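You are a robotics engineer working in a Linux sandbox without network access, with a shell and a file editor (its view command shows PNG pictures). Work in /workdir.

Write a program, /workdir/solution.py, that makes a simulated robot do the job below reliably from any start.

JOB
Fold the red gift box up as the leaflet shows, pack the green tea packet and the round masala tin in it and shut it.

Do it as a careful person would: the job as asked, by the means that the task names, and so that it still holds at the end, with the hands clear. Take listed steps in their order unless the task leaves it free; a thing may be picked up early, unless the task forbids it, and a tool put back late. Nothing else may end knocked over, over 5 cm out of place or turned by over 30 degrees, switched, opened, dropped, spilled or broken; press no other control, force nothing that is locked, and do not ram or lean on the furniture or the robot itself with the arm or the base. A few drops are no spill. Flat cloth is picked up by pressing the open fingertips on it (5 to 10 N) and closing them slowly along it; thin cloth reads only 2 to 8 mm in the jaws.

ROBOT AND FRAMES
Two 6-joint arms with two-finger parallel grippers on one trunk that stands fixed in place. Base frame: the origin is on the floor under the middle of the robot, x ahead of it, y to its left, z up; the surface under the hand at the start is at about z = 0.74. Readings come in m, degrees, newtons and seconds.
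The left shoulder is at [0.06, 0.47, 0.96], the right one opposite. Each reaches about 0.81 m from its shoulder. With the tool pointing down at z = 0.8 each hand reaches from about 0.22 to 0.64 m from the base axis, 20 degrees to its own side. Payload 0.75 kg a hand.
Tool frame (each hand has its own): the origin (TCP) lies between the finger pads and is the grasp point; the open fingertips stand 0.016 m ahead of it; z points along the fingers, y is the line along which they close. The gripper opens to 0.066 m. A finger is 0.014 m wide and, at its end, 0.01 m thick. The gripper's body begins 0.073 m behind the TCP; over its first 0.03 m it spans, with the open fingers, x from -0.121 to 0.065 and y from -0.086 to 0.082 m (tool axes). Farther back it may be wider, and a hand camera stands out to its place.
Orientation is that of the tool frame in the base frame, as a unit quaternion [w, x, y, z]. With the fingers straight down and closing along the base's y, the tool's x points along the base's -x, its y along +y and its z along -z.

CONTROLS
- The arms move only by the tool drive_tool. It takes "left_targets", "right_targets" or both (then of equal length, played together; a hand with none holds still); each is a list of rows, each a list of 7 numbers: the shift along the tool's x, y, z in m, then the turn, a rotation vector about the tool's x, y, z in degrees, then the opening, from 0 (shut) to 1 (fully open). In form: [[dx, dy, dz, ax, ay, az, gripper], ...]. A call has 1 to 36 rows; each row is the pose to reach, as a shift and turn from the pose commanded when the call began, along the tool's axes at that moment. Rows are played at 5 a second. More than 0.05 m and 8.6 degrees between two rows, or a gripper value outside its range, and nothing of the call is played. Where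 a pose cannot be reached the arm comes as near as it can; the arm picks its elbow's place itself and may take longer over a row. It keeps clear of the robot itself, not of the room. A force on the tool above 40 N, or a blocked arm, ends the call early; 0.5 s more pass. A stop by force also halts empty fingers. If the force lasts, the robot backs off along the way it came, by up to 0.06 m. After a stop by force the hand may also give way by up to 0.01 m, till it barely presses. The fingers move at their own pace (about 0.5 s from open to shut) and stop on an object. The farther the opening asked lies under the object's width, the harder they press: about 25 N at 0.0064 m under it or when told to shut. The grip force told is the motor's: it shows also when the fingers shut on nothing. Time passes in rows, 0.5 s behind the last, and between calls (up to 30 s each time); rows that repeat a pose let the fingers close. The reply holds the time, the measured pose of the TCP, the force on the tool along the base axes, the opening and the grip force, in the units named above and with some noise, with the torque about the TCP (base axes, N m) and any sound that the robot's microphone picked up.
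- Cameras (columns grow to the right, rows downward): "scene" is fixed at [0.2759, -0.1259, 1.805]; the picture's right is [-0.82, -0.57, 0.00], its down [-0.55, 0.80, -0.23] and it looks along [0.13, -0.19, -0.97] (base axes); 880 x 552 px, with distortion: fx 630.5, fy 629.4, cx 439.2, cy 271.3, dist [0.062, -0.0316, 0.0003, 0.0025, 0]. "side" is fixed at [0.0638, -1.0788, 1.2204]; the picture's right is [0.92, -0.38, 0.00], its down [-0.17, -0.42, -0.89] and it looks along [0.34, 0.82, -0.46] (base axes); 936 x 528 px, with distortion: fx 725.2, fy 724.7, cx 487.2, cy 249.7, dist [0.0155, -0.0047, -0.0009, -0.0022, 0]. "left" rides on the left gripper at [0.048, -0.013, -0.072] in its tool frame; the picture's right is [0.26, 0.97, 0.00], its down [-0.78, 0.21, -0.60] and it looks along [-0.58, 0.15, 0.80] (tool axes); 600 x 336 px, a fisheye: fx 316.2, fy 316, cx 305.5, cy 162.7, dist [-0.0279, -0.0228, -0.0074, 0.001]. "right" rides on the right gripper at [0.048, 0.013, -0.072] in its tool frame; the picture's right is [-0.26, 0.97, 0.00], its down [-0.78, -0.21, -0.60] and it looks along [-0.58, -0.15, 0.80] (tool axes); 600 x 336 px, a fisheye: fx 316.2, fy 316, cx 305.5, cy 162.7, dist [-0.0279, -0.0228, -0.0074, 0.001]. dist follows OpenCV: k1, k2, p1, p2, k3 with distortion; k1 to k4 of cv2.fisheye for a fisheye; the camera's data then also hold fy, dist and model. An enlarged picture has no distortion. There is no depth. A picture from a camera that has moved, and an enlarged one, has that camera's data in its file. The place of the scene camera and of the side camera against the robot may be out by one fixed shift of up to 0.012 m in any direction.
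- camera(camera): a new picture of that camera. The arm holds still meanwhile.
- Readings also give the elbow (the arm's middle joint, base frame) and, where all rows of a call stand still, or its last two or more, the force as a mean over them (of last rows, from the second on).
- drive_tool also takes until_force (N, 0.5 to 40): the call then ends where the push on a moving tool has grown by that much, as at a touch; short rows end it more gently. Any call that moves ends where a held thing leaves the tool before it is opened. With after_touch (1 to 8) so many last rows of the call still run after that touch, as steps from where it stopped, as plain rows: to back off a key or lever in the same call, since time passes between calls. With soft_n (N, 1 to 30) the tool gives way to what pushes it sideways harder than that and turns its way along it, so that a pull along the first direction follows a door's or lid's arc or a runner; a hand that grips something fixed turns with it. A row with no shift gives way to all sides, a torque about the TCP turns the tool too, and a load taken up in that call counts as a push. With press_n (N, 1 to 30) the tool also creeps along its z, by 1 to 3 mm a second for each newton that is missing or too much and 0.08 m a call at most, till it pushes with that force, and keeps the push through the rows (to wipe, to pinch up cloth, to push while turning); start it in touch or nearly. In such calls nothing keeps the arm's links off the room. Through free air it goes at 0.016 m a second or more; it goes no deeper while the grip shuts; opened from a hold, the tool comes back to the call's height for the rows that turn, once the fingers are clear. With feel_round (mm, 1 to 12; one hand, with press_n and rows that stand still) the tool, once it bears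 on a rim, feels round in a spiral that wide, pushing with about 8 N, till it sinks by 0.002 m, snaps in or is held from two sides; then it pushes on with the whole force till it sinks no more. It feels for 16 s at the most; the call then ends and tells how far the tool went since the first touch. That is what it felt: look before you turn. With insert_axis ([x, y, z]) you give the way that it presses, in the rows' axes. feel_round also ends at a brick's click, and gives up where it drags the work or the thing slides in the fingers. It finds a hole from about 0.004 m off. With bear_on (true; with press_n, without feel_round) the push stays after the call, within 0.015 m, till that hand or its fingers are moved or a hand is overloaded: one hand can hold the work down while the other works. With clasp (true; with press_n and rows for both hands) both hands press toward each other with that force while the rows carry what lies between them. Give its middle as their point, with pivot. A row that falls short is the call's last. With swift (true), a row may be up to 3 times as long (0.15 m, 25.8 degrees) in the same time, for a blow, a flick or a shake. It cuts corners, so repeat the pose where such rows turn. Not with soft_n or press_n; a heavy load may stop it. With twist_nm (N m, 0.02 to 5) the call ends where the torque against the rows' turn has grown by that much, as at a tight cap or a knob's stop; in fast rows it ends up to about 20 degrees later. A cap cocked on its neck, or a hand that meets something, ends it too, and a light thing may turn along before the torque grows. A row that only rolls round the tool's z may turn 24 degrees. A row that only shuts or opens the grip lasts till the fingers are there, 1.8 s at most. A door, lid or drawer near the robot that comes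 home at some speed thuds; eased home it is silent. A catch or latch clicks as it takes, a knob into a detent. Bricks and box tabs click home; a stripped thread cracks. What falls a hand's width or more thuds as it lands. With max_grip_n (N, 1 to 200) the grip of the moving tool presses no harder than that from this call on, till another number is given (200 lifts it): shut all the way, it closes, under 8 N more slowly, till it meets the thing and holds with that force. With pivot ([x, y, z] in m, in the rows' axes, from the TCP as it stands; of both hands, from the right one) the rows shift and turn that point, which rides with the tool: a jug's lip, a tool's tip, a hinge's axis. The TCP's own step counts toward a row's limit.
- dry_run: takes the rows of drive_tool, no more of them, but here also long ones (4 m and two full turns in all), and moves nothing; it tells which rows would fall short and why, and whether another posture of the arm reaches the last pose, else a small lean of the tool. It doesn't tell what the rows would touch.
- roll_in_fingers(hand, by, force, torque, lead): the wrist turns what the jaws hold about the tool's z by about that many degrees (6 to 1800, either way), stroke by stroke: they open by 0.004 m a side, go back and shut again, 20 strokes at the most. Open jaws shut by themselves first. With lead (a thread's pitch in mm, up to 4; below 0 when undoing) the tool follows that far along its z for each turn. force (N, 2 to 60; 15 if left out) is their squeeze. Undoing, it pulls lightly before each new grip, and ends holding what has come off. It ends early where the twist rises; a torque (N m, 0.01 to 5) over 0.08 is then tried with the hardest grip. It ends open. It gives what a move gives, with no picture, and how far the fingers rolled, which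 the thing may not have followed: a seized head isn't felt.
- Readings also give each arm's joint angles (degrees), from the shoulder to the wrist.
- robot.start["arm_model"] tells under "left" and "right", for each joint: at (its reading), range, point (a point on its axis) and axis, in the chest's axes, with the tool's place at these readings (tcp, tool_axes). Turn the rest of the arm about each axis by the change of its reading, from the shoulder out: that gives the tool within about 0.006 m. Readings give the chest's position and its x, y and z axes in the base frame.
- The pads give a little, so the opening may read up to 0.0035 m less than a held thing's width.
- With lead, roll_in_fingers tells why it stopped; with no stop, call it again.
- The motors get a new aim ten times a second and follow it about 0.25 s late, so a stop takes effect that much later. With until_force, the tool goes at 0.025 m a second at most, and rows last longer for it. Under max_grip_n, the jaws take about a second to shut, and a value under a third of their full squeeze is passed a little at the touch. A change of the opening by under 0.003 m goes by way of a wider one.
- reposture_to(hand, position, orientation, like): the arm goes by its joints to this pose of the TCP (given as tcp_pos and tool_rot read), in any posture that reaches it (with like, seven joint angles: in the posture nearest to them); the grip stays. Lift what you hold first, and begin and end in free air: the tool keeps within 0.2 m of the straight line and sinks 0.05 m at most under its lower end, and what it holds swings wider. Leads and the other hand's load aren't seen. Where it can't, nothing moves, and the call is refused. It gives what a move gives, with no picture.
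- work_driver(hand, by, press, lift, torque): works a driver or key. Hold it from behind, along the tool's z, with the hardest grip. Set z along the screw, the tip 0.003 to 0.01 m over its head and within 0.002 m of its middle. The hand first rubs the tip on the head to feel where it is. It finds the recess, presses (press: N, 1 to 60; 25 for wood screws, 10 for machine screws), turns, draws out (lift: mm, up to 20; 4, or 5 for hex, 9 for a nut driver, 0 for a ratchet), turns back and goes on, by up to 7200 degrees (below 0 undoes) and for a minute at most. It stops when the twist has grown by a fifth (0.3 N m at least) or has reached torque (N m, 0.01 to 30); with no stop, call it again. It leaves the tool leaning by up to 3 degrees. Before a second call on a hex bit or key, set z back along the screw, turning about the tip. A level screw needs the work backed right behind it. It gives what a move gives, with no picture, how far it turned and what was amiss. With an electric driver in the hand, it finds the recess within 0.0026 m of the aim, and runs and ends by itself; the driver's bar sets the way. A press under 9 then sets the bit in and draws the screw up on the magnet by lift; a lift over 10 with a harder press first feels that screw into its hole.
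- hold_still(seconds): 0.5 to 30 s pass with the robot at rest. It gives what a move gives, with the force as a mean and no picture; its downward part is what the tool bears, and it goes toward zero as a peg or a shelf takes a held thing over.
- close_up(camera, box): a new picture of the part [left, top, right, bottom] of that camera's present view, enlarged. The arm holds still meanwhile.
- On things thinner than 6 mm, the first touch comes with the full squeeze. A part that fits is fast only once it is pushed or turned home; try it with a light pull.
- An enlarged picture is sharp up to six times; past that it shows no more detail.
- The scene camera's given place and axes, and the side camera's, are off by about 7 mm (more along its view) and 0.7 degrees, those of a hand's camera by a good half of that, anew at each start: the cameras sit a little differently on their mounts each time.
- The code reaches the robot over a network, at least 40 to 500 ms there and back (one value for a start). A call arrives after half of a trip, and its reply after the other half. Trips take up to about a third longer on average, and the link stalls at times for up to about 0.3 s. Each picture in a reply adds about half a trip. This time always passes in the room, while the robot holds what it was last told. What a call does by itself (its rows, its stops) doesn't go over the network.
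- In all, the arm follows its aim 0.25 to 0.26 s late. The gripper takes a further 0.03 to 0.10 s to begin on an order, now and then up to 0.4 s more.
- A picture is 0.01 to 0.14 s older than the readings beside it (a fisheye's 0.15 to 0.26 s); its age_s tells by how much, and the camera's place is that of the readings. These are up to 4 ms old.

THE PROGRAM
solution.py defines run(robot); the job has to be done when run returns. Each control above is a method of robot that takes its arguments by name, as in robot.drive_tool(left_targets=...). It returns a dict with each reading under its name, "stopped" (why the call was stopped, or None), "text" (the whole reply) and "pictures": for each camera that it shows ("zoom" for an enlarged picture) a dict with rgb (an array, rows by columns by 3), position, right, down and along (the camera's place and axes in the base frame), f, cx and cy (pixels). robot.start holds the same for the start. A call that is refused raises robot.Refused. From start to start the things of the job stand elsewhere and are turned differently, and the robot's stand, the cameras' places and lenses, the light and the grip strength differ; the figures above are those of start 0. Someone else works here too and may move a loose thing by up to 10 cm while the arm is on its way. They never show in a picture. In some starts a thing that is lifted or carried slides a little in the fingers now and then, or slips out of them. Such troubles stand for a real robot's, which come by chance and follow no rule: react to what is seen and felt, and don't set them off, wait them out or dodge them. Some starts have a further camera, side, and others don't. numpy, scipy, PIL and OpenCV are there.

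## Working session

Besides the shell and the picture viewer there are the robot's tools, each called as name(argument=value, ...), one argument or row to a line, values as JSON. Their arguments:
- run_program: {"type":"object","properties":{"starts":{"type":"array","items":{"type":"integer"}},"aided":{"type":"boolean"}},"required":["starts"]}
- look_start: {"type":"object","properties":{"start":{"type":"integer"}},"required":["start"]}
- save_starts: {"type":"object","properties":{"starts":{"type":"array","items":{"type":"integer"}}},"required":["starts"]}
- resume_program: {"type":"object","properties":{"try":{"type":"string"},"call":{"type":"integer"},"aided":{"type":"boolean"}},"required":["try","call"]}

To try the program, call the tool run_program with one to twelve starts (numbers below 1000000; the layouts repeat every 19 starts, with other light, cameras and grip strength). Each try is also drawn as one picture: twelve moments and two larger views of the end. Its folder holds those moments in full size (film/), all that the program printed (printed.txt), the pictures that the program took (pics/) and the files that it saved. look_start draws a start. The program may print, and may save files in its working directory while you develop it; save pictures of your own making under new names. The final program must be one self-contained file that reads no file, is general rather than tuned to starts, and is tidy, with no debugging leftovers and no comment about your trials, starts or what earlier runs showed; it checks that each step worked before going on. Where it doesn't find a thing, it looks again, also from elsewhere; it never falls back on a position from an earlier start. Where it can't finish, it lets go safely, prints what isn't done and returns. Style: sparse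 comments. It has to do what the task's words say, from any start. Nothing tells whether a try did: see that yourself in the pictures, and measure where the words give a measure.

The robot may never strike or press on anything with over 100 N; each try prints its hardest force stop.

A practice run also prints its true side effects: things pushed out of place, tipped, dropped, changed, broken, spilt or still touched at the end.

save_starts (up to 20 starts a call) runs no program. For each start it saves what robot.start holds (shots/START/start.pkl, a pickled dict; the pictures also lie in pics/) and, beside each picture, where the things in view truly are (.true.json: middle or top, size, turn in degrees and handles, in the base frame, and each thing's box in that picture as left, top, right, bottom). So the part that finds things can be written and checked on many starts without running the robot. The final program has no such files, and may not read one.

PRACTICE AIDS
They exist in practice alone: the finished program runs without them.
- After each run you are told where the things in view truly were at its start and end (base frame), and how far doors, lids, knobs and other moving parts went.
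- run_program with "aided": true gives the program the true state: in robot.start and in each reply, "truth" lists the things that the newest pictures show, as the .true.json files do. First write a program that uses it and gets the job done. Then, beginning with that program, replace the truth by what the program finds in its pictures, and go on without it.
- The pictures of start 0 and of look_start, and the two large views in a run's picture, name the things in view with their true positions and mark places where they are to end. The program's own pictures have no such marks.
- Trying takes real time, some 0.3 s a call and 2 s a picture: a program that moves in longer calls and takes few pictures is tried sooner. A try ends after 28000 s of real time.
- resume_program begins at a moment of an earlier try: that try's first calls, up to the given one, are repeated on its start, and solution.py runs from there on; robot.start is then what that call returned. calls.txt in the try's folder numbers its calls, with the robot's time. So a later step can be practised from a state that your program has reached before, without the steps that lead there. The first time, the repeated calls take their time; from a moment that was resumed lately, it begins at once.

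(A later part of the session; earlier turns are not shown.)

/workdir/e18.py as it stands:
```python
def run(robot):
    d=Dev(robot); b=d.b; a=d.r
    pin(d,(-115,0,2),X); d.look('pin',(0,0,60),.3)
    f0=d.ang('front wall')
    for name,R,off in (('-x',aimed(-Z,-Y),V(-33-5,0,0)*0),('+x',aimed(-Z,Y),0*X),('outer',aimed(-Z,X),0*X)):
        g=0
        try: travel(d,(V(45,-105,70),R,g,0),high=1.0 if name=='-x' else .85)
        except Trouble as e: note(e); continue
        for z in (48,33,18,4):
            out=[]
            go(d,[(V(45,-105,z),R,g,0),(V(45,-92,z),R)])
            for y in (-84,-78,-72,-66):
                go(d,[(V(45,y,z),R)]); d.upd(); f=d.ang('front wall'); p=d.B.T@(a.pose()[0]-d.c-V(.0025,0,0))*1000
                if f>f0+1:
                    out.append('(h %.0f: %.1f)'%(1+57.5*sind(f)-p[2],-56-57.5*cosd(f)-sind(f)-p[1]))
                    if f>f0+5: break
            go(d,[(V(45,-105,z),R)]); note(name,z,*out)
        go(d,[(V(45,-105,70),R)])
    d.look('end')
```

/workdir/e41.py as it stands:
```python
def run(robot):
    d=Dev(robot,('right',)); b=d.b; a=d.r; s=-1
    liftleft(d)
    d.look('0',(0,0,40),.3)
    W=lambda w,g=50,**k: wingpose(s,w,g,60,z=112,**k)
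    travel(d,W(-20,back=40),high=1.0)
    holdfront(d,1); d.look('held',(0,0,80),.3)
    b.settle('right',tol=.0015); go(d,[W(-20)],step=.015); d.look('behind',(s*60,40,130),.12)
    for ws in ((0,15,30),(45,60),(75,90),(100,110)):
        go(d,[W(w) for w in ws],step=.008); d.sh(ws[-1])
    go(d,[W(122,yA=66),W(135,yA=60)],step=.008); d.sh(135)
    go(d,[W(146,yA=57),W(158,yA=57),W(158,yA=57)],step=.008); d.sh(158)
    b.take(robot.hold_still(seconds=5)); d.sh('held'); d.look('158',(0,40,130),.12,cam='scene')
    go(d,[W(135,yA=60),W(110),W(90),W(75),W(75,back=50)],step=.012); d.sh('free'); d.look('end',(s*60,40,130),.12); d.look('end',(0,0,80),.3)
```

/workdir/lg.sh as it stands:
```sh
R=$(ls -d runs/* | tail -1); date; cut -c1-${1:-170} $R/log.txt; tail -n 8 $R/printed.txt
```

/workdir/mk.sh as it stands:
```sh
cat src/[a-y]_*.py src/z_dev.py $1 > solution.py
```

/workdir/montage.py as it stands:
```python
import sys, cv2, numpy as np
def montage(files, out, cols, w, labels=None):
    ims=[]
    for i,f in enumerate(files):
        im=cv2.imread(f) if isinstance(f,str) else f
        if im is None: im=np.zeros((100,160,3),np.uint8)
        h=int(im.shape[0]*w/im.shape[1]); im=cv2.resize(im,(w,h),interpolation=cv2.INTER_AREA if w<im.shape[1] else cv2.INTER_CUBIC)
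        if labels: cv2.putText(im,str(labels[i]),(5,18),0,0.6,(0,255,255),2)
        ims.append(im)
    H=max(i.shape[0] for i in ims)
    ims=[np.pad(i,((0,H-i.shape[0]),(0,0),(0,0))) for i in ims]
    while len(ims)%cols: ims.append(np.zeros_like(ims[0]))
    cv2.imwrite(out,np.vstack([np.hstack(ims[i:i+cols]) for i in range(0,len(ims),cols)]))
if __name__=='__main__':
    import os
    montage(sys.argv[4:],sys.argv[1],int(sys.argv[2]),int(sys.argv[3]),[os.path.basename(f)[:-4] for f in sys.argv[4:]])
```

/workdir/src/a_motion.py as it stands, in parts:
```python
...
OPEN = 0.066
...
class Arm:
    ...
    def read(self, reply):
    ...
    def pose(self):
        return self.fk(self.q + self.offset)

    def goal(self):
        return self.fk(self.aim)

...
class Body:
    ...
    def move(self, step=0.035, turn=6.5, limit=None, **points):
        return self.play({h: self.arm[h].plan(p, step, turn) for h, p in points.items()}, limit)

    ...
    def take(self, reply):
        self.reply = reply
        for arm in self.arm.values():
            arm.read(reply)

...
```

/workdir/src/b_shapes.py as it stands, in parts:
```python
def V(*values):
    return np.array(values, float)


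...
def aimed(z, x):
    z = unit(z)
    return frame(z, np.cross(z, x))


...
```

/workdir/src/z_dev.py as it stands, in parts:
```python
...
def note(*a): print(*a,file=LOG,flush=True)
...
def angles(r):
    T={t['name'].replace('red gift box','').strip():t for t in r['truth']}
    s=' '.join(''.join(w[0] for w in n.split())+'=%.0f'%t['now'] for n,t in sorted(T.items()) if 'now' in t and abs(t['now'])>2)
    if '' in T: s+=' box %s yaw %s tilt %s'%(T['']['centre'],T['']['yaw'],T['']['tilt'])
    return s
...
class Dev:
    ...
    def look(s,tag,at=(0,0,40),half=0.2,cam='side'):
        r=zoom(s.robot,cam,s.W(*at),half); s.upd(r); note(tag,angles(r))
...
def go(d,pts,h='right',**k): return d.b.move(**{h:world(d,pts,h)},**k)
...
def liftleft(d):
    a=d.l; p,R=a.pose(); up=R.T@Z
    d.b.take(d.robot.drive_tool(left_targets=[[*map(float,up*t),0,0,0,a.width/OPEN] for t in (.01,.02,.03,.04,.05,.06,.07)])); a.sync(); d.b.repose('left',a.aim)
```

resume_program(
  try="053_start16",
  call=373,
  aided=true,
)

```text
start 16: the program ran to its end; ended at 650 s after 31 calls; force stops 0; side effects: none; picture: runs/055_start16/film.png
truly, at the start (base frame, m): red gift box middle [0.384, -0.132, 0.747], turned -90.0 degrees; green tea packet middle [0.448, 0.246, 0.754], turned 20.0 degrees; red gift box inside top [0.388, -0.132, 0.748], turned -90.0 degrees; round masala tin middle [0.346, 0.259, 0.754], turned 31.0 degrees; red gift box front wall middle [0.299, -0.132, 0.747], turned to 0.0 degrees (shut 90.0, open 0.0); red gift box right front ear middle [0.301, -0.24, 0.747], turned to -0.0 degrees (shut 90.0, open 0.0); red gift box left front ear middle [0.301, -0.024, 0.747], turned to -0.0 degrees (shut 90.0, open 0.0); red gift box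 left inner wall middle [0.384, 0.045, 0.747], turned to -0.0 degrees (shut 90.0, open 0.0); red gift box right outer wall middle [0.384, -0.247, 0.747], turned to 0.0 degrees (shut 90.0, open 0.0); red gift box left outer wall middle [0.384, -0.017, 0.747], turned to 0.0 degrees (shut 90.0, open 0.0); grey work board middle [0.457, -0.132, 0.743], turned -90.0 degrees; red gift box back wall middle [0.469, -0.132, 0.747], turned to -0.0 degrees (shut 90.0, open 0.0); red gift box left wall top middle [0.384, 0.014, 0.747], turned to -0.0 degrees (shut 90.0, open 0.0); red gift box right wall top middle [0.384, -0.278, 0.747], turned to -0.0 degrees (shut 90.0, open 0.0); red gift box right back ear middle [0.467, -0.24, 0.747], turned to 0.0 degrees (shut 90.0, open 0.0); red gift box left back ear middle [0.467, -0.024, 0.747], turned to 0.0 degrees (shut 90.0, open 0.0)
truly, at the end (base frame, m): red gift box middle [0.423, -0.088, 0.827], turned 86.0 degrees; green tea packet middle [0.448, 0.247, 0.754], turned 19.0 degrees; red gift box inside top [0.419, -0.087, 0.827], turned 86.0 degrees; round masala tin middle [0.346, 0.26, 0.754], turned 31.0 degrees; red gift box front wall middle [0.482, -0.066, 0.837], turned to 87.2 degrees (shut 90.0, open 0.0); red gift box back wall middle [0.367, -0.056, 0.837], turned to 85.3 degrees (shut 90.0, open 0.0); red gift box right inner wall middle [0.427, -0.032, 0.761], turned to 83.3 degrees (shut 90.0, open 0.0); red gift box left front ear middle [0.455, -0.094, 0.915], turned to 89.5 degrees (shut 90.0, open 0.0); red gift box right wall top middle [0.43, -0.004, 0.769], turned to 96.9 degrees (shut 90.0, open 0.0); red gift box left inner wall middle [0.423, -0.09, 0.913], turned to 88.9 degrees (shut 90.0,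 open 0.0); red gift box right outer wall middle [0.428, -0.03, 0.757], turned to 89.6 degrees (shut 90.0, open 0.0); red gift box left wall top middle [0.425, -0.064, 0.926], turned to 91.3 degrees (shut 90.0, open 0.0); red gift box left outer wall middle [0.423, -0.092, 0.917], turned to 89.5 degrees (shut 90.0, open 0.0); red gift box right back ear middle [0.394, -0.028, 0.759], turned to 89.5 degrees (shut 90.0, open 0.0); red gift box left back ear middle [0.389, -0.088, 0.915], turned to 89.5 degrees (shut 90.0, open 0.0); red gift box lid middle [0.365, 0.022, 0.867], turned to -1.1 degrees (shut 90.0, open 0.0)
truly, parts that move: red gift box front wall turns from 90 (shut) to 0 (open) degrees: 0 at the start, 0 to 87.3 on the way, 87.2 at the end; red gift box right front ear turns from 90 (shut) to 0 (open) degrees: -0 at the start, -0 to 89.5 on the way, 89.5 at the end; red gift box left front ear turns from 90 (shut) to 0 (open) degrees: -0 at the start, -0 to 89.5 on the way, 89.5 at the end; red gift box left inner wall turns from 90 (shut) to 0 (open) degrees: -0 at the start, -0 to 88.9 on the way, 88.9 at the end; red gift box right outer wall turns from 90 (shut) to 0 (open) degrees: 0 at the start, 0 to 89.6 on the way, 89.6 at the end; red gift box left outer wall turns from 90 (shut) to 0 (open) degrees: 0 at the start, 0 to 89.5 on the way, 89.5 at the end; red gift box back wall turns from 90 (shut) to 0 (open) degrees: -0 at the start, -0 to 85.4 on the way, 85.3 at the end; red gift box left wall top turns from 90 (shut) to 0 (open) degrees: -0 at the start, -0 to 91.5 on the way, 91.3 at the end
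```

```bash
cd /workdir && sh lg.sh 220; R=$(ls -d runs/* | tail -1); python3 montage.py v/m.png 3 560 $(ls $R/pics/*zoom.png | tail -6)
```

```text
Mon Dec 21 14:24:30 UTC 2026
0 bw=85 fw=87 lbe=90 lfe=90 liw=89 low=90 rbe=90 rfe=90 riw=83 row=90 rwt=97 box [0.398, -0.098, 0.814] yaw 89.0 tilt 52
holding t 629.3 e [ -4.    8.9 -22.6] F [ 0.9 -1.4  1.9] w 0.1 26N bw=85 fw=87 lbe=90 lfe=90 liw=89 low=90 lwt=91 rbe=90 rfe=90 riw=83 row=90 rwt=97 box [0.423, -0.088, 0.827] yaw 86.0 tilt 69
held bw=85 fw=87 lbe=90 lfe=90 liw=89 low=90 lwt=91 rbe=90 rfe=90 riw=83 row=90 rwt=97 box [0.423, -0.088, 0.827] yaw 86.0 tilt 69
behind bw=85 fw=87 lbe=90 lfe=90 liw=89 low=90 lwt=91 rbe=90 rfe=90 riw=83 row=90 rwt=97 box [0.423, -0.088, 0.827] yaw 86.0 tilt 69
30 t 634.2 e [-0.8 -1.  -0.8] F [-6.  -1.1 -0.5] w 50.0 0N bw=85 fw=87 lbe=90 lfe=90 liw=89 low=90 lwt=91 rbe=90 rfe=90 riw=83 row=90 rwt=97 box [0.423, -0.088, 0.827] yaw 86.0 tilt 69
60 t 635.7 e [-0.2 -0.3  0.8] F [-5.1 -3.   0.6] w 50.0 0N bw=85 fw=87 lbe=90 lfe=90 liw=89 low=90 lwt=91 rbe=90 rfe=90 riw=83 row=90 rwt=97 box [0.423, -0.088, 0.827] yaw 86.0 tilt 69
90 t 637.2 e [-0.4 -1.3 -0.6] F [-4.6 -2.6  0.8] w 50.0 0N bw=85 fw=87 lbe=90 lfe=90 liw=89 low=90 lwt=91 rbe=90 rfe=90 riw=83 row=90 rwt=97 box [0.423, -0.088, 0.827] yaw 86.0 tilt 69
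110 t 638.2 e [ 0.9 -1.9 -0.4] F [-5.1 -2.9 -0.2] w 50.0 0N bw=85 fw=87 lbe=90 lfe=90 liw=89 low=90 lwt=91 rbe=90 rfe=90 riw=83 row=90 rwt=97 box [0.423, -0.088, 0.827] yaw 86.0 tilt 69
135 t 639.4 e [ 0.8 -2.5 -0. ] F [-4.1 -3.2 -0.2] w 29.4 0N bw=85 fw=87 lbe=90 lfe=90 liw=89 low=90 lwt=91 rbe=90 rfe=90 riw=83 row=90 rwt=97 box [0.423, -0.088, 0.827] yaw 86.0 tilt 69
158 t 640.7 e [ 0.5 -2.1  0.6] F [ 2.3  0.4 -0.3] w 15.3 0N bw=85 fw=87 lbe=90 lfe=90 liw=89 low=90 lwt=91 rbe=90 rfe=90 riw=83 row=90 rwt=97 box [0.423, -0.088, 0.827] yaw 86.0 tilt 69
held t 646.4 e [ 0.1 -1.6  0.4] F [ 1.   0.1 -0.5] w 15.3 0N bw=85 fw=87 lbe=90 lfe=90 liw=89 low=90 lwt=91 rbe=90 rfe=90 riw=83 row=90 rwt=97 box [0.423, -0.088, 0.827] yaw 86.0 tilt 69
158 bw=85 fw=87 lbe=90 lfe=90 liw=89 low=90 lwt=91 rbe=90 rfe=90 riw=83 row=90 rwt=97 box [0.423, -0.088, 0.827] yaw 86.0 tilt 69
free t 649.7 e [ 0.5 -0.9 -0.3] F [ 4.6  2.9 -2.6] w 49.8 0N bw=85 fw=87 lbe=90 lfe=90 liw=89 low=90 lwt=91 rbe=90 rfe=90 riw=83 row=90 rwt=97 box [0.423, -0.088, 0.827] yaw 86.0 tilt 69
end bw=85 fw=87 lbe=90 lfe=90 liw=89 low=90 lwt=91 rbe=90 rfe=90 riw=83 row=90 rwt=97 box [0.423, -0.088, 0.827] yaw 86.0 tilt 69
end bw=85 fw=87 lbe=90 lfe=90 liw=89 low=90 lwt=91 rbe=90 rfe=90 riw=83 row=90 rwt=97 box [0.423, -0.088, 0.827] yaw 86.0 tilt 69
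```

View /workdir/v/m.png

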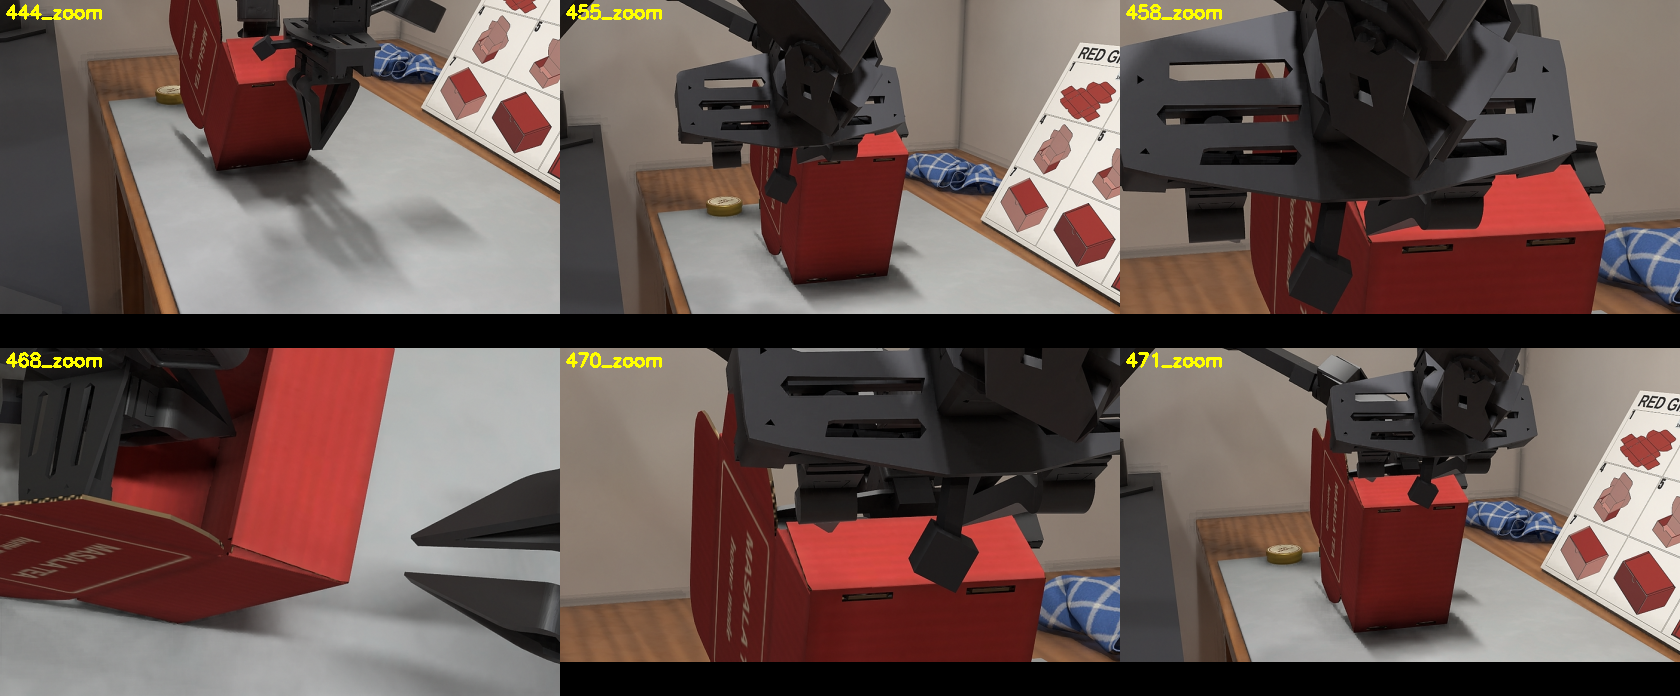

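```bash
cd /workdir && python3 - <<'E'
s=open('e41.py').read()
s=s.replace("    liftleft(d)\n","""    R=aimed(-Z,Y); G=lambda z,g,N=0: (V(s*83.6,-12,z),R,g,N)
    go(d,[G(80,24),G(30,24),G(30,8),G(30,0),G(30,0),G(30,0,8),G(30,0,8)],limit=20)
    liftleft(d)
    go(d,[G(30,g) for g in (0,12,24,24)]+[G(85,24)],limit=200)
""").replace("    W=lambda","    if d.T['']['tilt']>5: return\n    W=lambda")
open('e41.py','w').write(s)
E
sh mk.sh e41.py
```

```text
(no output)
```

resume_program(
  try="053_start16",
  call=373,
  aided=true,
)

```text
start 16: the program ran to its end; ended at 617 s after 7 calls; force stops 0; side effects: tea mailer right roll is still touched; tea mailer right inner is still touched; tea mailer left roll is still touched; tea mailer left inner is still touched; picture: runs/056_start16/film.png
truly, at the start (base frame, m): red gift box middle [0.384, -0.132, 0.747], turned -90.0 degrees; green tea packet middle [0.448, 0.246, 0.754], turned 20.0 degrees; red gift box inside top [0.388, -0.132, 0.748], turned -90.0 degrees; round masala tin middle [0.346, 0.259, 0.754], turned 31.0 degrees; red gift box front wall middle [0.299, -0.132, 0.747], turned to 0.0 degrees (shut 90.0, open 0.0); red gift box right front ear middle [0.301, -0.24, 0.747], turned to -0.0 degrees (shut 90.0, open 0.0); red gift box left front ear middle [0.301, -0.024, 0.747], turned to -0.0 degrees (shut 90.0, open 0.0); red gift box left inner wall middle [0.384, 0.045, 0.747], turned to -0.0 degrees (shut 90.0, open 0.0); red gift box right outer wall middle [0.384, -0.247, 0.747], turned to 0.0 degrees (shut 90.0, open 0.0); red gift box left outer wall middle [0.384, -0.017, 0.747], turned to 0.0 degrees (shut 90.0, open 0.0); grey work board middle [0.457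, -0.132, 0.743], turned -90.0 degrees; red gift box back wall middle [0.469, -0.132, 0.747], turned to -0.0 degrees (shut 90.0, open 0.0); red gift box left wall top middle [0.384, 0.014, 0.747], turned to -0.0 degrees (shut 90.0, open 0.0); red gift box right wall top middle [0.384, -0.278, 0.747], turned to -0.0 degrees (shut 90.0, open 0.0); red gift box right back ear middle [0.467, -0.24, 0.747], turned to 0.0 degrees (shut 90.0, open 0.0); red gift box left back ear middle [0.467, -0.024, 0.747], turned to 0.0 degrees (shut 90.0, open 0.0)
truly, at the end (base frame, m): red gift box middle [0.387, -0.142, 0.78], turned 90.0 degrees; green tea packet middle [0.448, 0.247, 0.754], turned 19.0 degrees; red gift box inside top [0.383, -0.141, 0.781], turned 90.0 degrees; round masala tin middle [0.346, 0.26, 0.754], turned 31.0 degrees; red gift box right wall top middle [0.388, -0.043, 0.804], turned to 96.8 degrees (shut 90.0, open 0.0); red gift box left outer wall middle [0.387, -0.211, 0.839], turned to 89.5 degrees (shut 90.0, open 0.0); red gift box left inner wall middle [0.387, -0.206, 0.837], turned to 88.1 degrees (shut 90.0, open 0.0); red gift box left front ear middle [0.42, -0.209, 0.837], turned to 89.5 degrees (shut 90.0, open 0.0); red gift box left wall top middle [0.387, -0.199, 0.865], turned to 91.2 degrees (shut 90.0, open 0.0); red gift box right inner wall middle [0.388, -0.056, 0.778], turned to 82.4 degrees (shut 90.0, open 0.0); red gift box right outer wall middle [0.388, -0.051, 0.776], turned to 89.5 degrees (shut 90.0, open 0.0); red gift box right front ear middle [0.421, -0.054, 0.777], turned to 89.5 degrees (shut 90.0, open 0.0); red gift box left back ear middle [0.353, -0.209, 0.838], turned to 89.4 degrees (shut 90.0, open 0.0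); red gift box right back ear middle [0.355, -0.053, 0.778], turned to 89.5 degrees (shut 90.0, open 0.0); red gift box right lid wing middle [0.323, -0.007, 0.851], turned to -0.4 degrees (shut 90.0, open 0.0); red gift box front wall middle [0.445, -0.132, 0.807], turned to 87.3 degrees (shut 90.0, open 0.0)
truly, parts that move: red gift box front wall turns from 90 (shut) to 0 (open) degrees: 0 at the start, 0 to 87.3 on the way, 87.3 at the end; red gift box right front ear turns from 90 (shut) to 0 (open) degrees: -0 at the start, -0 to 89.5 on the way, 89.5 at the end; red gift box left front ear turns from 90 (shut) to 0 (open) degrees: -0 at the start, -0 to 89.5 on the way, 89.5 at the end; red gift box left inner wall turns from 90 (shut) to 0 (open) degrees: -0 at the start, -0 to 89 on the way, 88.1 at the end; red gift box right outer wall turns from 90 (shut) to 0 (open) degrees: 0 at the start, 0 to 89.6 on the way, 89.5 at the end; red gift box left outer wall turns from 90 (shut) to 0 (open) degrees: 0 at the start, 0 to 89.6 on the way, 89.5 at the end; red gift box back wall turns from 90 (shut) to 0 (open) degrees: -0 at the start, -0 to -0 on the way, -0 at the end; red gift box left wall top turns from 90 (shut) to 0 (open) degrees: -0 at the start, -0 to 91.5 on the way, 91.2 at the end
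```

```bash
cd /workdir && sh lg.sh 220; R=$(ls -d runs/* | tail -1); python3 montage.py v/m.png 3 560 $(ls $R/pics/*zoom.png | tail -6)
```

```text
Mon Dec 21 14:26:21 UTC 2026
0 fw=87 lbe=89 lfe=90 liw=88 low=90 lwt=91 rbe=90 rfe=90 riw=82 row=90 rwt=97 box [0.387, -0.142, 0.78] yaw 90.0 tilt 21
```

View /workdir/v/m.png

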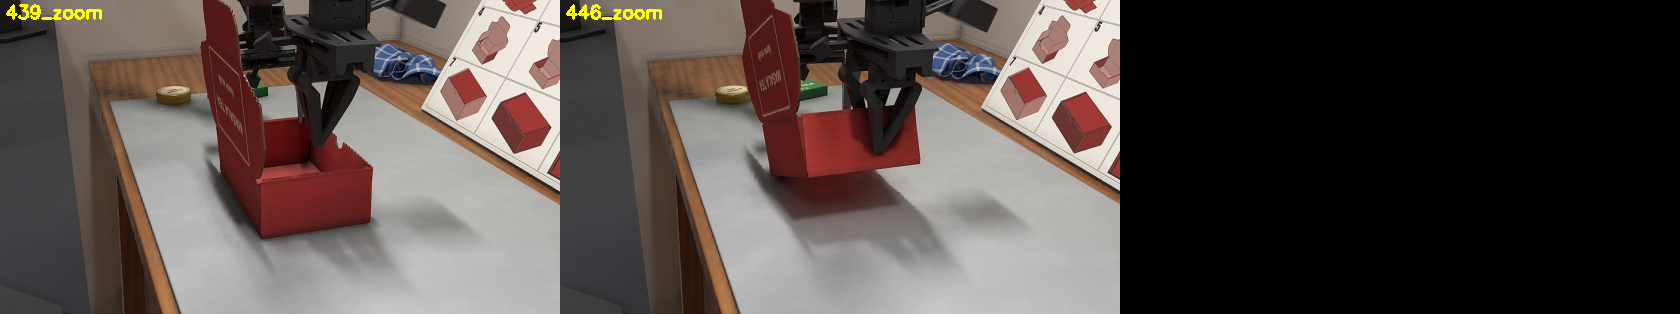

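```bash
cd /workdir && R=runs/056_start16; tail -9 $R/calls.txt; cat > e42.py <<'E'
def run(robot):
    d=Dev(robot,('right',)); b=d.b; s=-1
    R=aimed(-Z,Y); G=lambda z,g,N=0: (V(s*83.6,-12,z),R,g,N)
    go(d,[G(80,24),G(30,24),G(30,8),G(30,0),G(30,0),G(30,0,8),G(30,0,8)],limit=20)
    a=d.l; p,R=a.pose(); up=R.T@Z
    for k in range(5):
        note(((a.pose()[0]-d.c)@d.B*1000).round(1),a.force,a.width,b.reply['stopped'],angles(b.reply))
        b.take(robot.drive_tool(left_targets=[[*map(float,up*t),0,0,0,a.width/OPEN] for t in (.007,.014,.02)]))
    note(b.reply['text'])
    d.look('0',(80,0,40),.2,cam='scene')
E
sh mk.sh e42.py
```

```text
372 606.4 s drive_tool
373 606.6 s close_up
374 607.6 s reposture_to
375 611.1 s drive_tool
376 613.2 s drive_tool
377 614.1 s reposture_to
378 616.4 s drive_tool
379 616.6 s camera
380 616.9 s close_up
```

resume_program(
  try="053_start16",
  call=373,
  aided=true,
)

```text
start 16: the program ran to its end; ended at 619 s after 9 calls; force stops 0; side effects: tea mailer left side is still touched; tea mailer left inner is still touched; picture: runs/057_start16/film.png
truly, at the start (base frame, m): red gift box middle [0.384, -0.132, 0.747], turned -90.0 degrees; green tea packet middle [0.448, 0.246, 0.754], turned 20.0 degrees; red gift box inside top [0.388, -0.132, 0.748], turned -90.0 degrees; round masala tin middle [0.346, 0.259, 0.754], turned 31.0 degrees; red gift box front wall middle [0.299, -0.132, 0.747], turned to 0.0 degrees (shut 90.0, open 0.0); red gift box right front ear middle [0.301, -0.24, 0.747], turned to -0.0 degrees (shut 90.0, open 0.0); red gift box left front ear middle [0.301, -0.024, 0.747], turned to -0.0 degrees (shut 90.0, open 0.0); red gift box left inner wall middle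 [0.384, 0.045, 0.747], turned to -0.0 degrees (shut 90.0, open 0.0); red gift box right outer wall middle [0.384, -0.247, 0.747], turned to 0.0 degrees (shut 90.0, open 0.0); red gift box left outer wall middle [0.384, -0.017, 0.747], turned to 0.0 degrees (shut 90.0, open 0.0); grey work board middle [0.457, -0.132, 0.743], turned -90.0 degrees; red gift box back wall middle [0.469, -0.132, 0.747], turned to -0.0 degrees (shut 90.0, open 0.0); red gift box left wall top middle [0.384, 0.014, 0.747], turned to -0.0 degrees (shut 90.0, open 0.0); red gift box right wall top middle [0.384, -0.278, 0.747], turned to -0.0 degrees (shut 90.0, open 0.0); red gift box right back ear middle [0.467, -0.24, 0.747], turned to 0.0 degrees (shut 90.0, open 0.0); red gift box left back ear middle [0.467, -0.024, 0.747], turned to 0.0 degrees (shut 90.0, open 0.0)
truly, at the end (base frame, m): red gift box middle [0.395, -0.128, 0.747], turned 89.0 degrees; green tea packet middle [0.448, 0.247, 0.754], turned 19.0 degrees; red gift box inside top [0.391, -0.128, 0.748], turned 89.0 degrees; round masala tin middle [0.346, 0.26, 0.754], turned 31.0 degrees; red gift box left inner wall middle [0.394, -0.209, 0.776], turned to 88.8 degrees (shut 90.0, open 0.0); red gift box left outer wall middle [0.394, -0.214, 0.776], turned to 89.6 degrees (shut 90.0, open 0.0); red gift box left wall top middle [0.394, -0.212, 0.805], turned to 91.6 degrees (shut 90.0, open 0.0); red gift box right wall top middle [0.396, -0.044, 0.805], turned to 97.0 degrees (shut 90.0, open 0.0); red gift box left front ear middle [0.427, -0.212, 0.776], turned to 89.5 degrees (shut 90.0, open 0.0); red gift box right outer wall middle [0.396, -0.042, 0.777], turned to 89.5 degrees (shut 90.0, open 0.0); red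 gift box left back ear middle [0.36, -0.211, 0.776], turned to 89.5 degrees (shut 90.0, open 0.0); red gift box right inner wall middle [0.396, -0.047, 0.777], turned to 82.2 degrees (shut 90.0, open 0.0); red gift box right front ear middle [0.429, -0.045, 0.776], turned to 89.5 degrees (shut 90.0, open 0.0); red gift box right back ear middle [0.362, -0.044, 0.777], turned to 89.5 degrees (shut 90.0, open 0.0); red gift box right lid wing middle [0.33, -0.028, 0.862], turned to -0.2 degrees (shut 90.0, open 0.0); red gift box front wall middle [0.452, -0.129, 0.776], turned to 87.3 degrees (shut 90.0, open 0.0)
truly, parts that move: red gift box front wall turns from 90 (shut) to 0 (open) degrees: 0 at the start, 0 to 87.3 on the way, 87.3 at the end; red gift box right front ear turns from 90 (shut) to 0 (open) degrees: -0 at the start, -0 to 89.5 on the way, 89.5 at the end; red gift box left front ear turns from 90 (shut) to 0 (open) degrees: -0 at the start, -0 to 89.5 on the way, 89.5 at the end; red gift box left inner wall turns from 90 (shut) to 0 (open) degrees: -0 at the start, -0 to 89 on the way, 88.8 at the end; red gift box right outer wall turns from 90 (shut) to 0 (open) degrees: 0 at the start, 0 to 89.5 on the way, 89.5 at the end; red gift box left outer wall turns from 90 (shut) to 0 (open) degrees: 0 at the start, 0 to 89.6 on the way, 89.6 at the end; red gift box back wall turns from 90 (shut) to 0 (open) degrees: -0 at the start, -0 to -0 on the way, -0 at the end; red gift box left wall top turns from 90 (shut) to 0 (open) degrees: -0 at the start, -0 to 91.6 on the way, 91.6 at the end
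```

```bash
cd /workdir && sh lg.sh 420; R=$(ls -d runs/* | tail -1); python3 montage.py v/m.png 1 800 $(ls $R/pics/*zoom.png | tail -1)
```

```text
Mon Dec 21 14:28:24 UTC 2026
[64.7 -3.4 57.1] [ 1.  -6.  32.3] 0.0591 None fw=87 lbe=90 lfe=90 liw=89 low=90 lwt=92 rbe=90 rfe=90 riw=82 row=90 rwt=97 box [0.401, -0.136, 0.747] yaw 89.0 tilt 0
[68.  -1.3 56.5] [  5.9 -13.5  20.9] 0.0584 None fw=87 lbe=90 lfe=90 liw=89 low=90 lwt=92 rbe=89 rfe=90 riw=82 row=90 rwt=97 box [0.399, -0.132, 0.747] yaw 89.0 tilt 0
[74.4  2.8 55.8] [  5.6 -13.5  11.5] 0.0573 None fw=87 lbe=90 lfe=90 liw=89 low=90 lwt=92 rbe=89 rfe=90 riw=82 row=90 rwt=97 box [0.395, -0.126, 0.747] yaw 89.0 tilt 0
[78.2  6.5 55.1] [  5.  -14.2   1.1] 0.0572 None fw=87 lbe=90 lfe=90 liw=89 low=90 lwt=92 rbe=89 rfe=90 riw=82 row=90 rwt=97 box [0.392, -0.122, 0.747] yaw 89.0 tilt 0
[82.5 10.5 58.1] [ 1.5 -8.6 -3.7] 0.0576 None fw=87 lbe=90 lfe=90 liw=89 low=90 lwt=92 rbe=89 rfe=90 riw=82 row=90 rwt=97 box [0.391, -0.12, 0.747] yaw 89.0 tilt 0
clock: 618.6
left_tcp_pos: [0.4005, -0.0341, 0.8302]
left_tool_rot: [0.215, 0.715, 0.605, -0.277]
left_ft_force: [0.1, -1.5, -3.6]
left_wrist_torque: [-0.07, -0.07, 0.04]
left_grip_width: 0.0578
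left_grip_force: 0.0
left_joint angles: [45.6, 47.1, 0.0, 70.7, 47.6, 47.6, -82.6]
left_elbow: [0.2432, 0.283, 1.1217]
right_tcp_pos: [0.4077, -0.2153, 0.7878]
right_tool_rot: [-0.003, 0.014, 1.0, -0.009]
right_ft_force: [-0.3, 4.3, 9.0]
right_wrist_torque: [0.16, -0.02, -0.11]
right_grip_width: 0.0063
right_grip_force: 18.2
right_joint angles: [36.5, 31.6, 0.0, 99.5, -0.8, 49.9, 38.6]
right_elbow: [0.2242, -0.3481, 1.1851]
left joints allow a turn about the tool's z of: [90.0, -250.0]
chest position: [-0.0002, 0.0001, 0.9601]
chest axes: [[1.0, 0.0, 0.0001], [0.0, 1.0, -0.0001], [-0.0001, 0.0001, 1.0]]
0 fw=87 lbe=90 lfe=90 liw=89 low=90 lwt=92 rbe=90 rfe=90 riw=82 row=90 rwt=97 box [0.395, -0.128, 0.747] yaw 89.0 tilt 0
```

View /workdir/v/m.png

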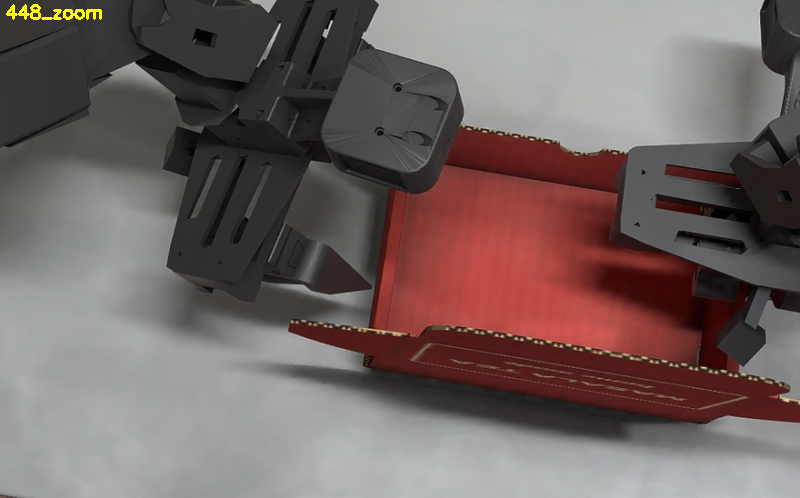

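```bash
cd /workdir && tail -3 runs/057_start16/calls.txt
python3 - <<'E'
s=open('e41.py').read()
s=s.replace("    go(d,[G(80,24),G(30,24),G(30,8),G(30,0),G(30,0),G(30,0,8),G(30,0,8)],limit=20)\n    liftleft(d)\n","    p,L=d.l.goal(); b.move(left=[(p+V(0,.03,.06),L)])\n").replace("Dev(robot,('right',))","Dev(robot)")
open('e41.py','w').write(s)
E
sh mk.sh e41.py
```

```text
380 618.6 s drive_tool
381 618.8 s camera
382 619.1 s close_up
```

resume_program(
  try="057_start16",
  call=382,
  aided=true,
)

```text
start 16: the program ran to its end; ended at 666 s after 34 calls; force stops 0; side effects: tea mailer front is still touched; picture: runs/058_start16/film.png
truly, at the start (base frame, m): red gift box middle [0.384, -0.132, 0.747], turned -90.0 degrees; green tea packet middle [0.448, 0.246, 0.754], turned 20.0 degrees; red gift box inside top [0.388, -0.132, 0.748], turned -90.0 degrees; round masala tin middle [0.346, 0.259, 0.754], turned 31.0 degrees; red gift box front wall middle [0.299, -0.132, 0.747], turned to 0.0 degrees (shut 90.0, open 0.0); red gift box right front ear middle [0.301, -0.24, 0.747], turned to -0.0 degrees (shut 90.0, open 0.0); red gift box left front ear middle [0.301, -0.024, 0.747], turned to -0.0 degrees (shut 90.0, open 0.0); red gift box left inner wall middle [0.384, 0.045, 0.747], turned to -0.0 degrees (shut 90.0, open 0.0); red gift box right outer wall middle [0.384, -0.247, 0.747], turned to 0.0 degrees (shut 90.0, open 0.0); red gift box left outer wall middle [0.384, -0.017, 0.747], turned to 0.0 degrees (shut 90.0, open 0.0); grey work board middle [0.457, -0.132, 0.743], turned -90.0 degrees; red gift box back wall middle [0.469, -0.132, 0.747], turned to -0.0 degrees (shut 90.0, open 0.0); red gift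 box left wall top middle [0.384, 0.014, 0.747], turned to -0.0 degrees (shut 90.0, open 0.0); red gift box right wall top middle [0.384, -0.278, 0.747], turned to -0.0 degrees (shut 90.0, open 0.0); red gift box right back ear middle [0.467, -0.24, 0.747], turned to 0.0 degrees (shut 90.0, open 0.0); red gift box left back ear middle [0.467, -0.024, 0.747], turned to 0.0 degrees (shut 90.0, open 0.0)
truly, at the end (base frame, m): red gift box middle [0.398, -0.129, 0.747], turned 89.0 degrees; green tea packet middle [0.448, 0.247, 0.754], turned 19.0 degrees; red gift box inside top [0.394, -0.129, 0.748], turned 89.0 degrees; round masala tin middle [0.346, 0.26, 0.754], turned 31.0 degrees; red gift box front wall middle [0.454, -0.13, 0.776], turned to 90.6 degrees (shut 90.0, open 0.0); red gift box right front ear middle [0.43, -0.046, 0.774], turned to 89.5 degrees (shut 90.0, open 0.0); grey work board middle [0.458, -0.131, 0.743], turned -90.0 degrees; red gift box right wall top middle [0.399, -0.045, 0.805], turned to 96.9 degrees (shut 90.0, open 0.0); red gift box right inner wall middle [0.399, -0.048, 0.776], turned to 82.4 degrees (shut 90.0, open 0.0); red gift box right outer wall middle [0.399, -0.043, 0.776], turned to 89.6 degrees (shut 90.0, open 0.0); red gift box left lid wing middle [0.361, -0.205, 0.862], turned to 93.3 degrees (shut 90.0, open 0.0); red gift box right back ear middle [0.368, -0.045, 0.774], turned to 89.5 degrees (shut 90.0, open 0.0); red gift box left wall top middle [0.397, -0.213, 0.805], turned to 91.4 degrees (shut 90.0, open 0.0); red gift box back wall middle [0.342, -0.128, 0.776], turned to 89.9 degrees (shut 90.0, open 0.0); red gift box left front ear middle [0.428, -0.213, 0.774], turned to 89.5 degrees (shut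 90.0, open 0.0); red gift box lid middle [0.341, -0.128, 0.86], turned to -1.1 degrees (shut 90.0, open 0.0)
truly, parts that move: red gift box front wall turns from 90 (shut) to 0 (open) degrees: 0 at the start, 0 to 90.8 on the way, 90.6 at the end; red gift box right front ear turns from 90 (shut) to 0 (open) degrees: -0 at the start, -0 to 89.5 on the way, 89.5 at the end; red gift box left front ear turns from 90 (shut) to 0 (open) degrees: -0 at the start, -0 to 89.5 on the way, 89.5 at the end; red gift box left inner wall turns from 90 (shut) to 0 (open) degrees: -0 at the start, -0 to 89 on the way, 88.7 at the end; red gift box right outer wall turns from 90 (shut) to 0 (open) degrees: 0 at the start, 0 to 89.6 on the way, 89.6 at the end; red gift box left outer wall turns from 90 (shut) to 0 (open) degrees: 0 at the start, 0 to 89.6 on the way, 89.6 at the end; red gift box back wall turns from 90 (shut) to 0 (open) degrees: -0 at the start, -0 to 89.9 on the way, 89.9 at the end; red gift box left wall top turns from 90 (shut) to 0 (open) degrees: -0 at the start, -0 to 91.6 on the way, 91.4 at the end
```

```bash
cd /workdir && sh lg.sh 220; R=$(ls -d runs/* | tail -1); python3 montage.py v/m.png 3 560 $(ls $R/pics/*zoom.png | tail -6)
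```

```text
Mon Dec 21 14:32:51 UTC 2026
0 lbe=90 lfe=90 liw=89 low=90 lwt=92 rbe=90 riw=82 row=90 rwt=97 box [0.395, -0.128, 0.747] yaw 89.0 tilt 0
holding t 642.8 e [ 1.3 -0.7 -0.1] F [-0.5  1.4 11.4] w 1.5 33N bw=85 fw=89 lfe=90 liw=89 lwt=92 rbe=90 rfe=90 riw=82 row=90 rwt=97 box [0.397, -0.129, 0.747] yaw 90.0 tilt 0
held bw=85 fw=89 lfe=90 liw=89 lwt=92 rbe=90 rfe=90 riw=82 row=90 rwt=97 box [0.397, -0.129, 0.747] yaw 90.0 tilt 0
behind bw=85 fw=89 lbe=90 lfe=90 lwt=92 rbe=90 rfe=90 riw=82 row=90 rwt=97 box [0.397, -0.129, 0.747] yaw 90.0 tilt 0
30 t 649.3 e [-3.1  1.9 -1.4] F [-5.9 -1.   2. ] w 50.0 0N bw=87 fw=89 lbe=90 llw=23 low=90 lwt=92 rbe=90 rfe=90 riw=82 row=90 rwt=97 box [0.397, -0.13, 0.747] yaw 90.0 tilt 0
60 t 650.8 e [-0.7  0.7 -1.3] F [-5.9 -2.2  2.1] w 50.0 0N fw=91 lbe=90 liw=89 llw=55 low=90 lwt=92 rbe=90 rfe=90 riw=82 row=90 rwt=97 box [0.397, -0.13, 0.749] yaw 90.0 tilt 2
90 t 652.3 e [ 1.1 -0.3 -1.3] F [-5.5 -2.9  0.8] w 50.1 0N fw=91 lbe=90 liw=89 llw=90 low=90 lwt=92 l=7 rfe=90 riw=82 row=90 rwt=97 box [0.397, -0.13, 0.749] yaw 90.0 tilt 2
110 t 653.4 e [ 2.  -0.8 -0.6] F [-4.1 -2.6  2.4] w 50.1 0N fw=91 lbe=90 liw=89 llw=109 low=90 lwt=92 l=5 rfe=90 riw=82 row=90 rwt=97 box [0.397, -0.13, 0.748] yaw 90.0 tilt 1
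135 t 654.5 e [ 1.6 -1.9 -1.4] F [-5.9 -4.   2.7] w 29.4 1N fw=91 lbe=90 liw=89 llw=130 low=90 lwt=92 l=4 rfe=90 riw=82 row=90 rwt=97 box [0.398, -0.129, 0.748] yaw 89.0 tilt 1
158 t 656.3 e [ 1.8 -1.3 -0.5] F [ 4.1 -0.5 -4.4] w 13.5 1N fw=91 lbe=90 liw=89 llw=162 lwt=92 l=4 rfe=90 riw=82 row=90 rwt=97 box [0.398, -0.129, 0.747] yaw 89.0 tilt 1
held t 662.0 e [ 1.1 -0.2  0.8] F [ 2.4 -0.1  0.1] w 16.8 0N fw=91 lbe=90 llw=157 lwt=92 rbe=90 rfe=90 riw=82 row=90 rwt=97 box [0.398, -0.129, 0.747] yaw 89.0 tilt 0
158 fw=91 lbe=90 llw=161 lwt=92 l=3 rbe=90 rfe=90 riw=82 row=90 rwt=97 box [0.398, -0.129, 0.747] yaw 89.0 tilt 0
free t 665.3 e [1.4 0.7 0.7] F [ 4.6  1.1 -4.1] w 49.6 0N bw=90 fw=91 lfe=90 llw=93 lwt=92 rbe=90 rfe=90 riw=82 row=90 rwt=97 box [0.398, -0.129, 0.747] yaw 89.0 tilt 0
end bw=90 fw=91 lfe=90 llw=93 lwt=91 rbe=90 rfe=90 riw=82 row=90 rwt=97 box [0.398, -0.129, 0.747] yaw 89.0 tilt 0
end bw=90 fw=91 lfe=90 llw=93 lwt=91 rbe=90 rfe=90 riw=82 row=90 rwt=97 box [0.398, -0.129, 0.747] yaw 89.0 tilt 0
```

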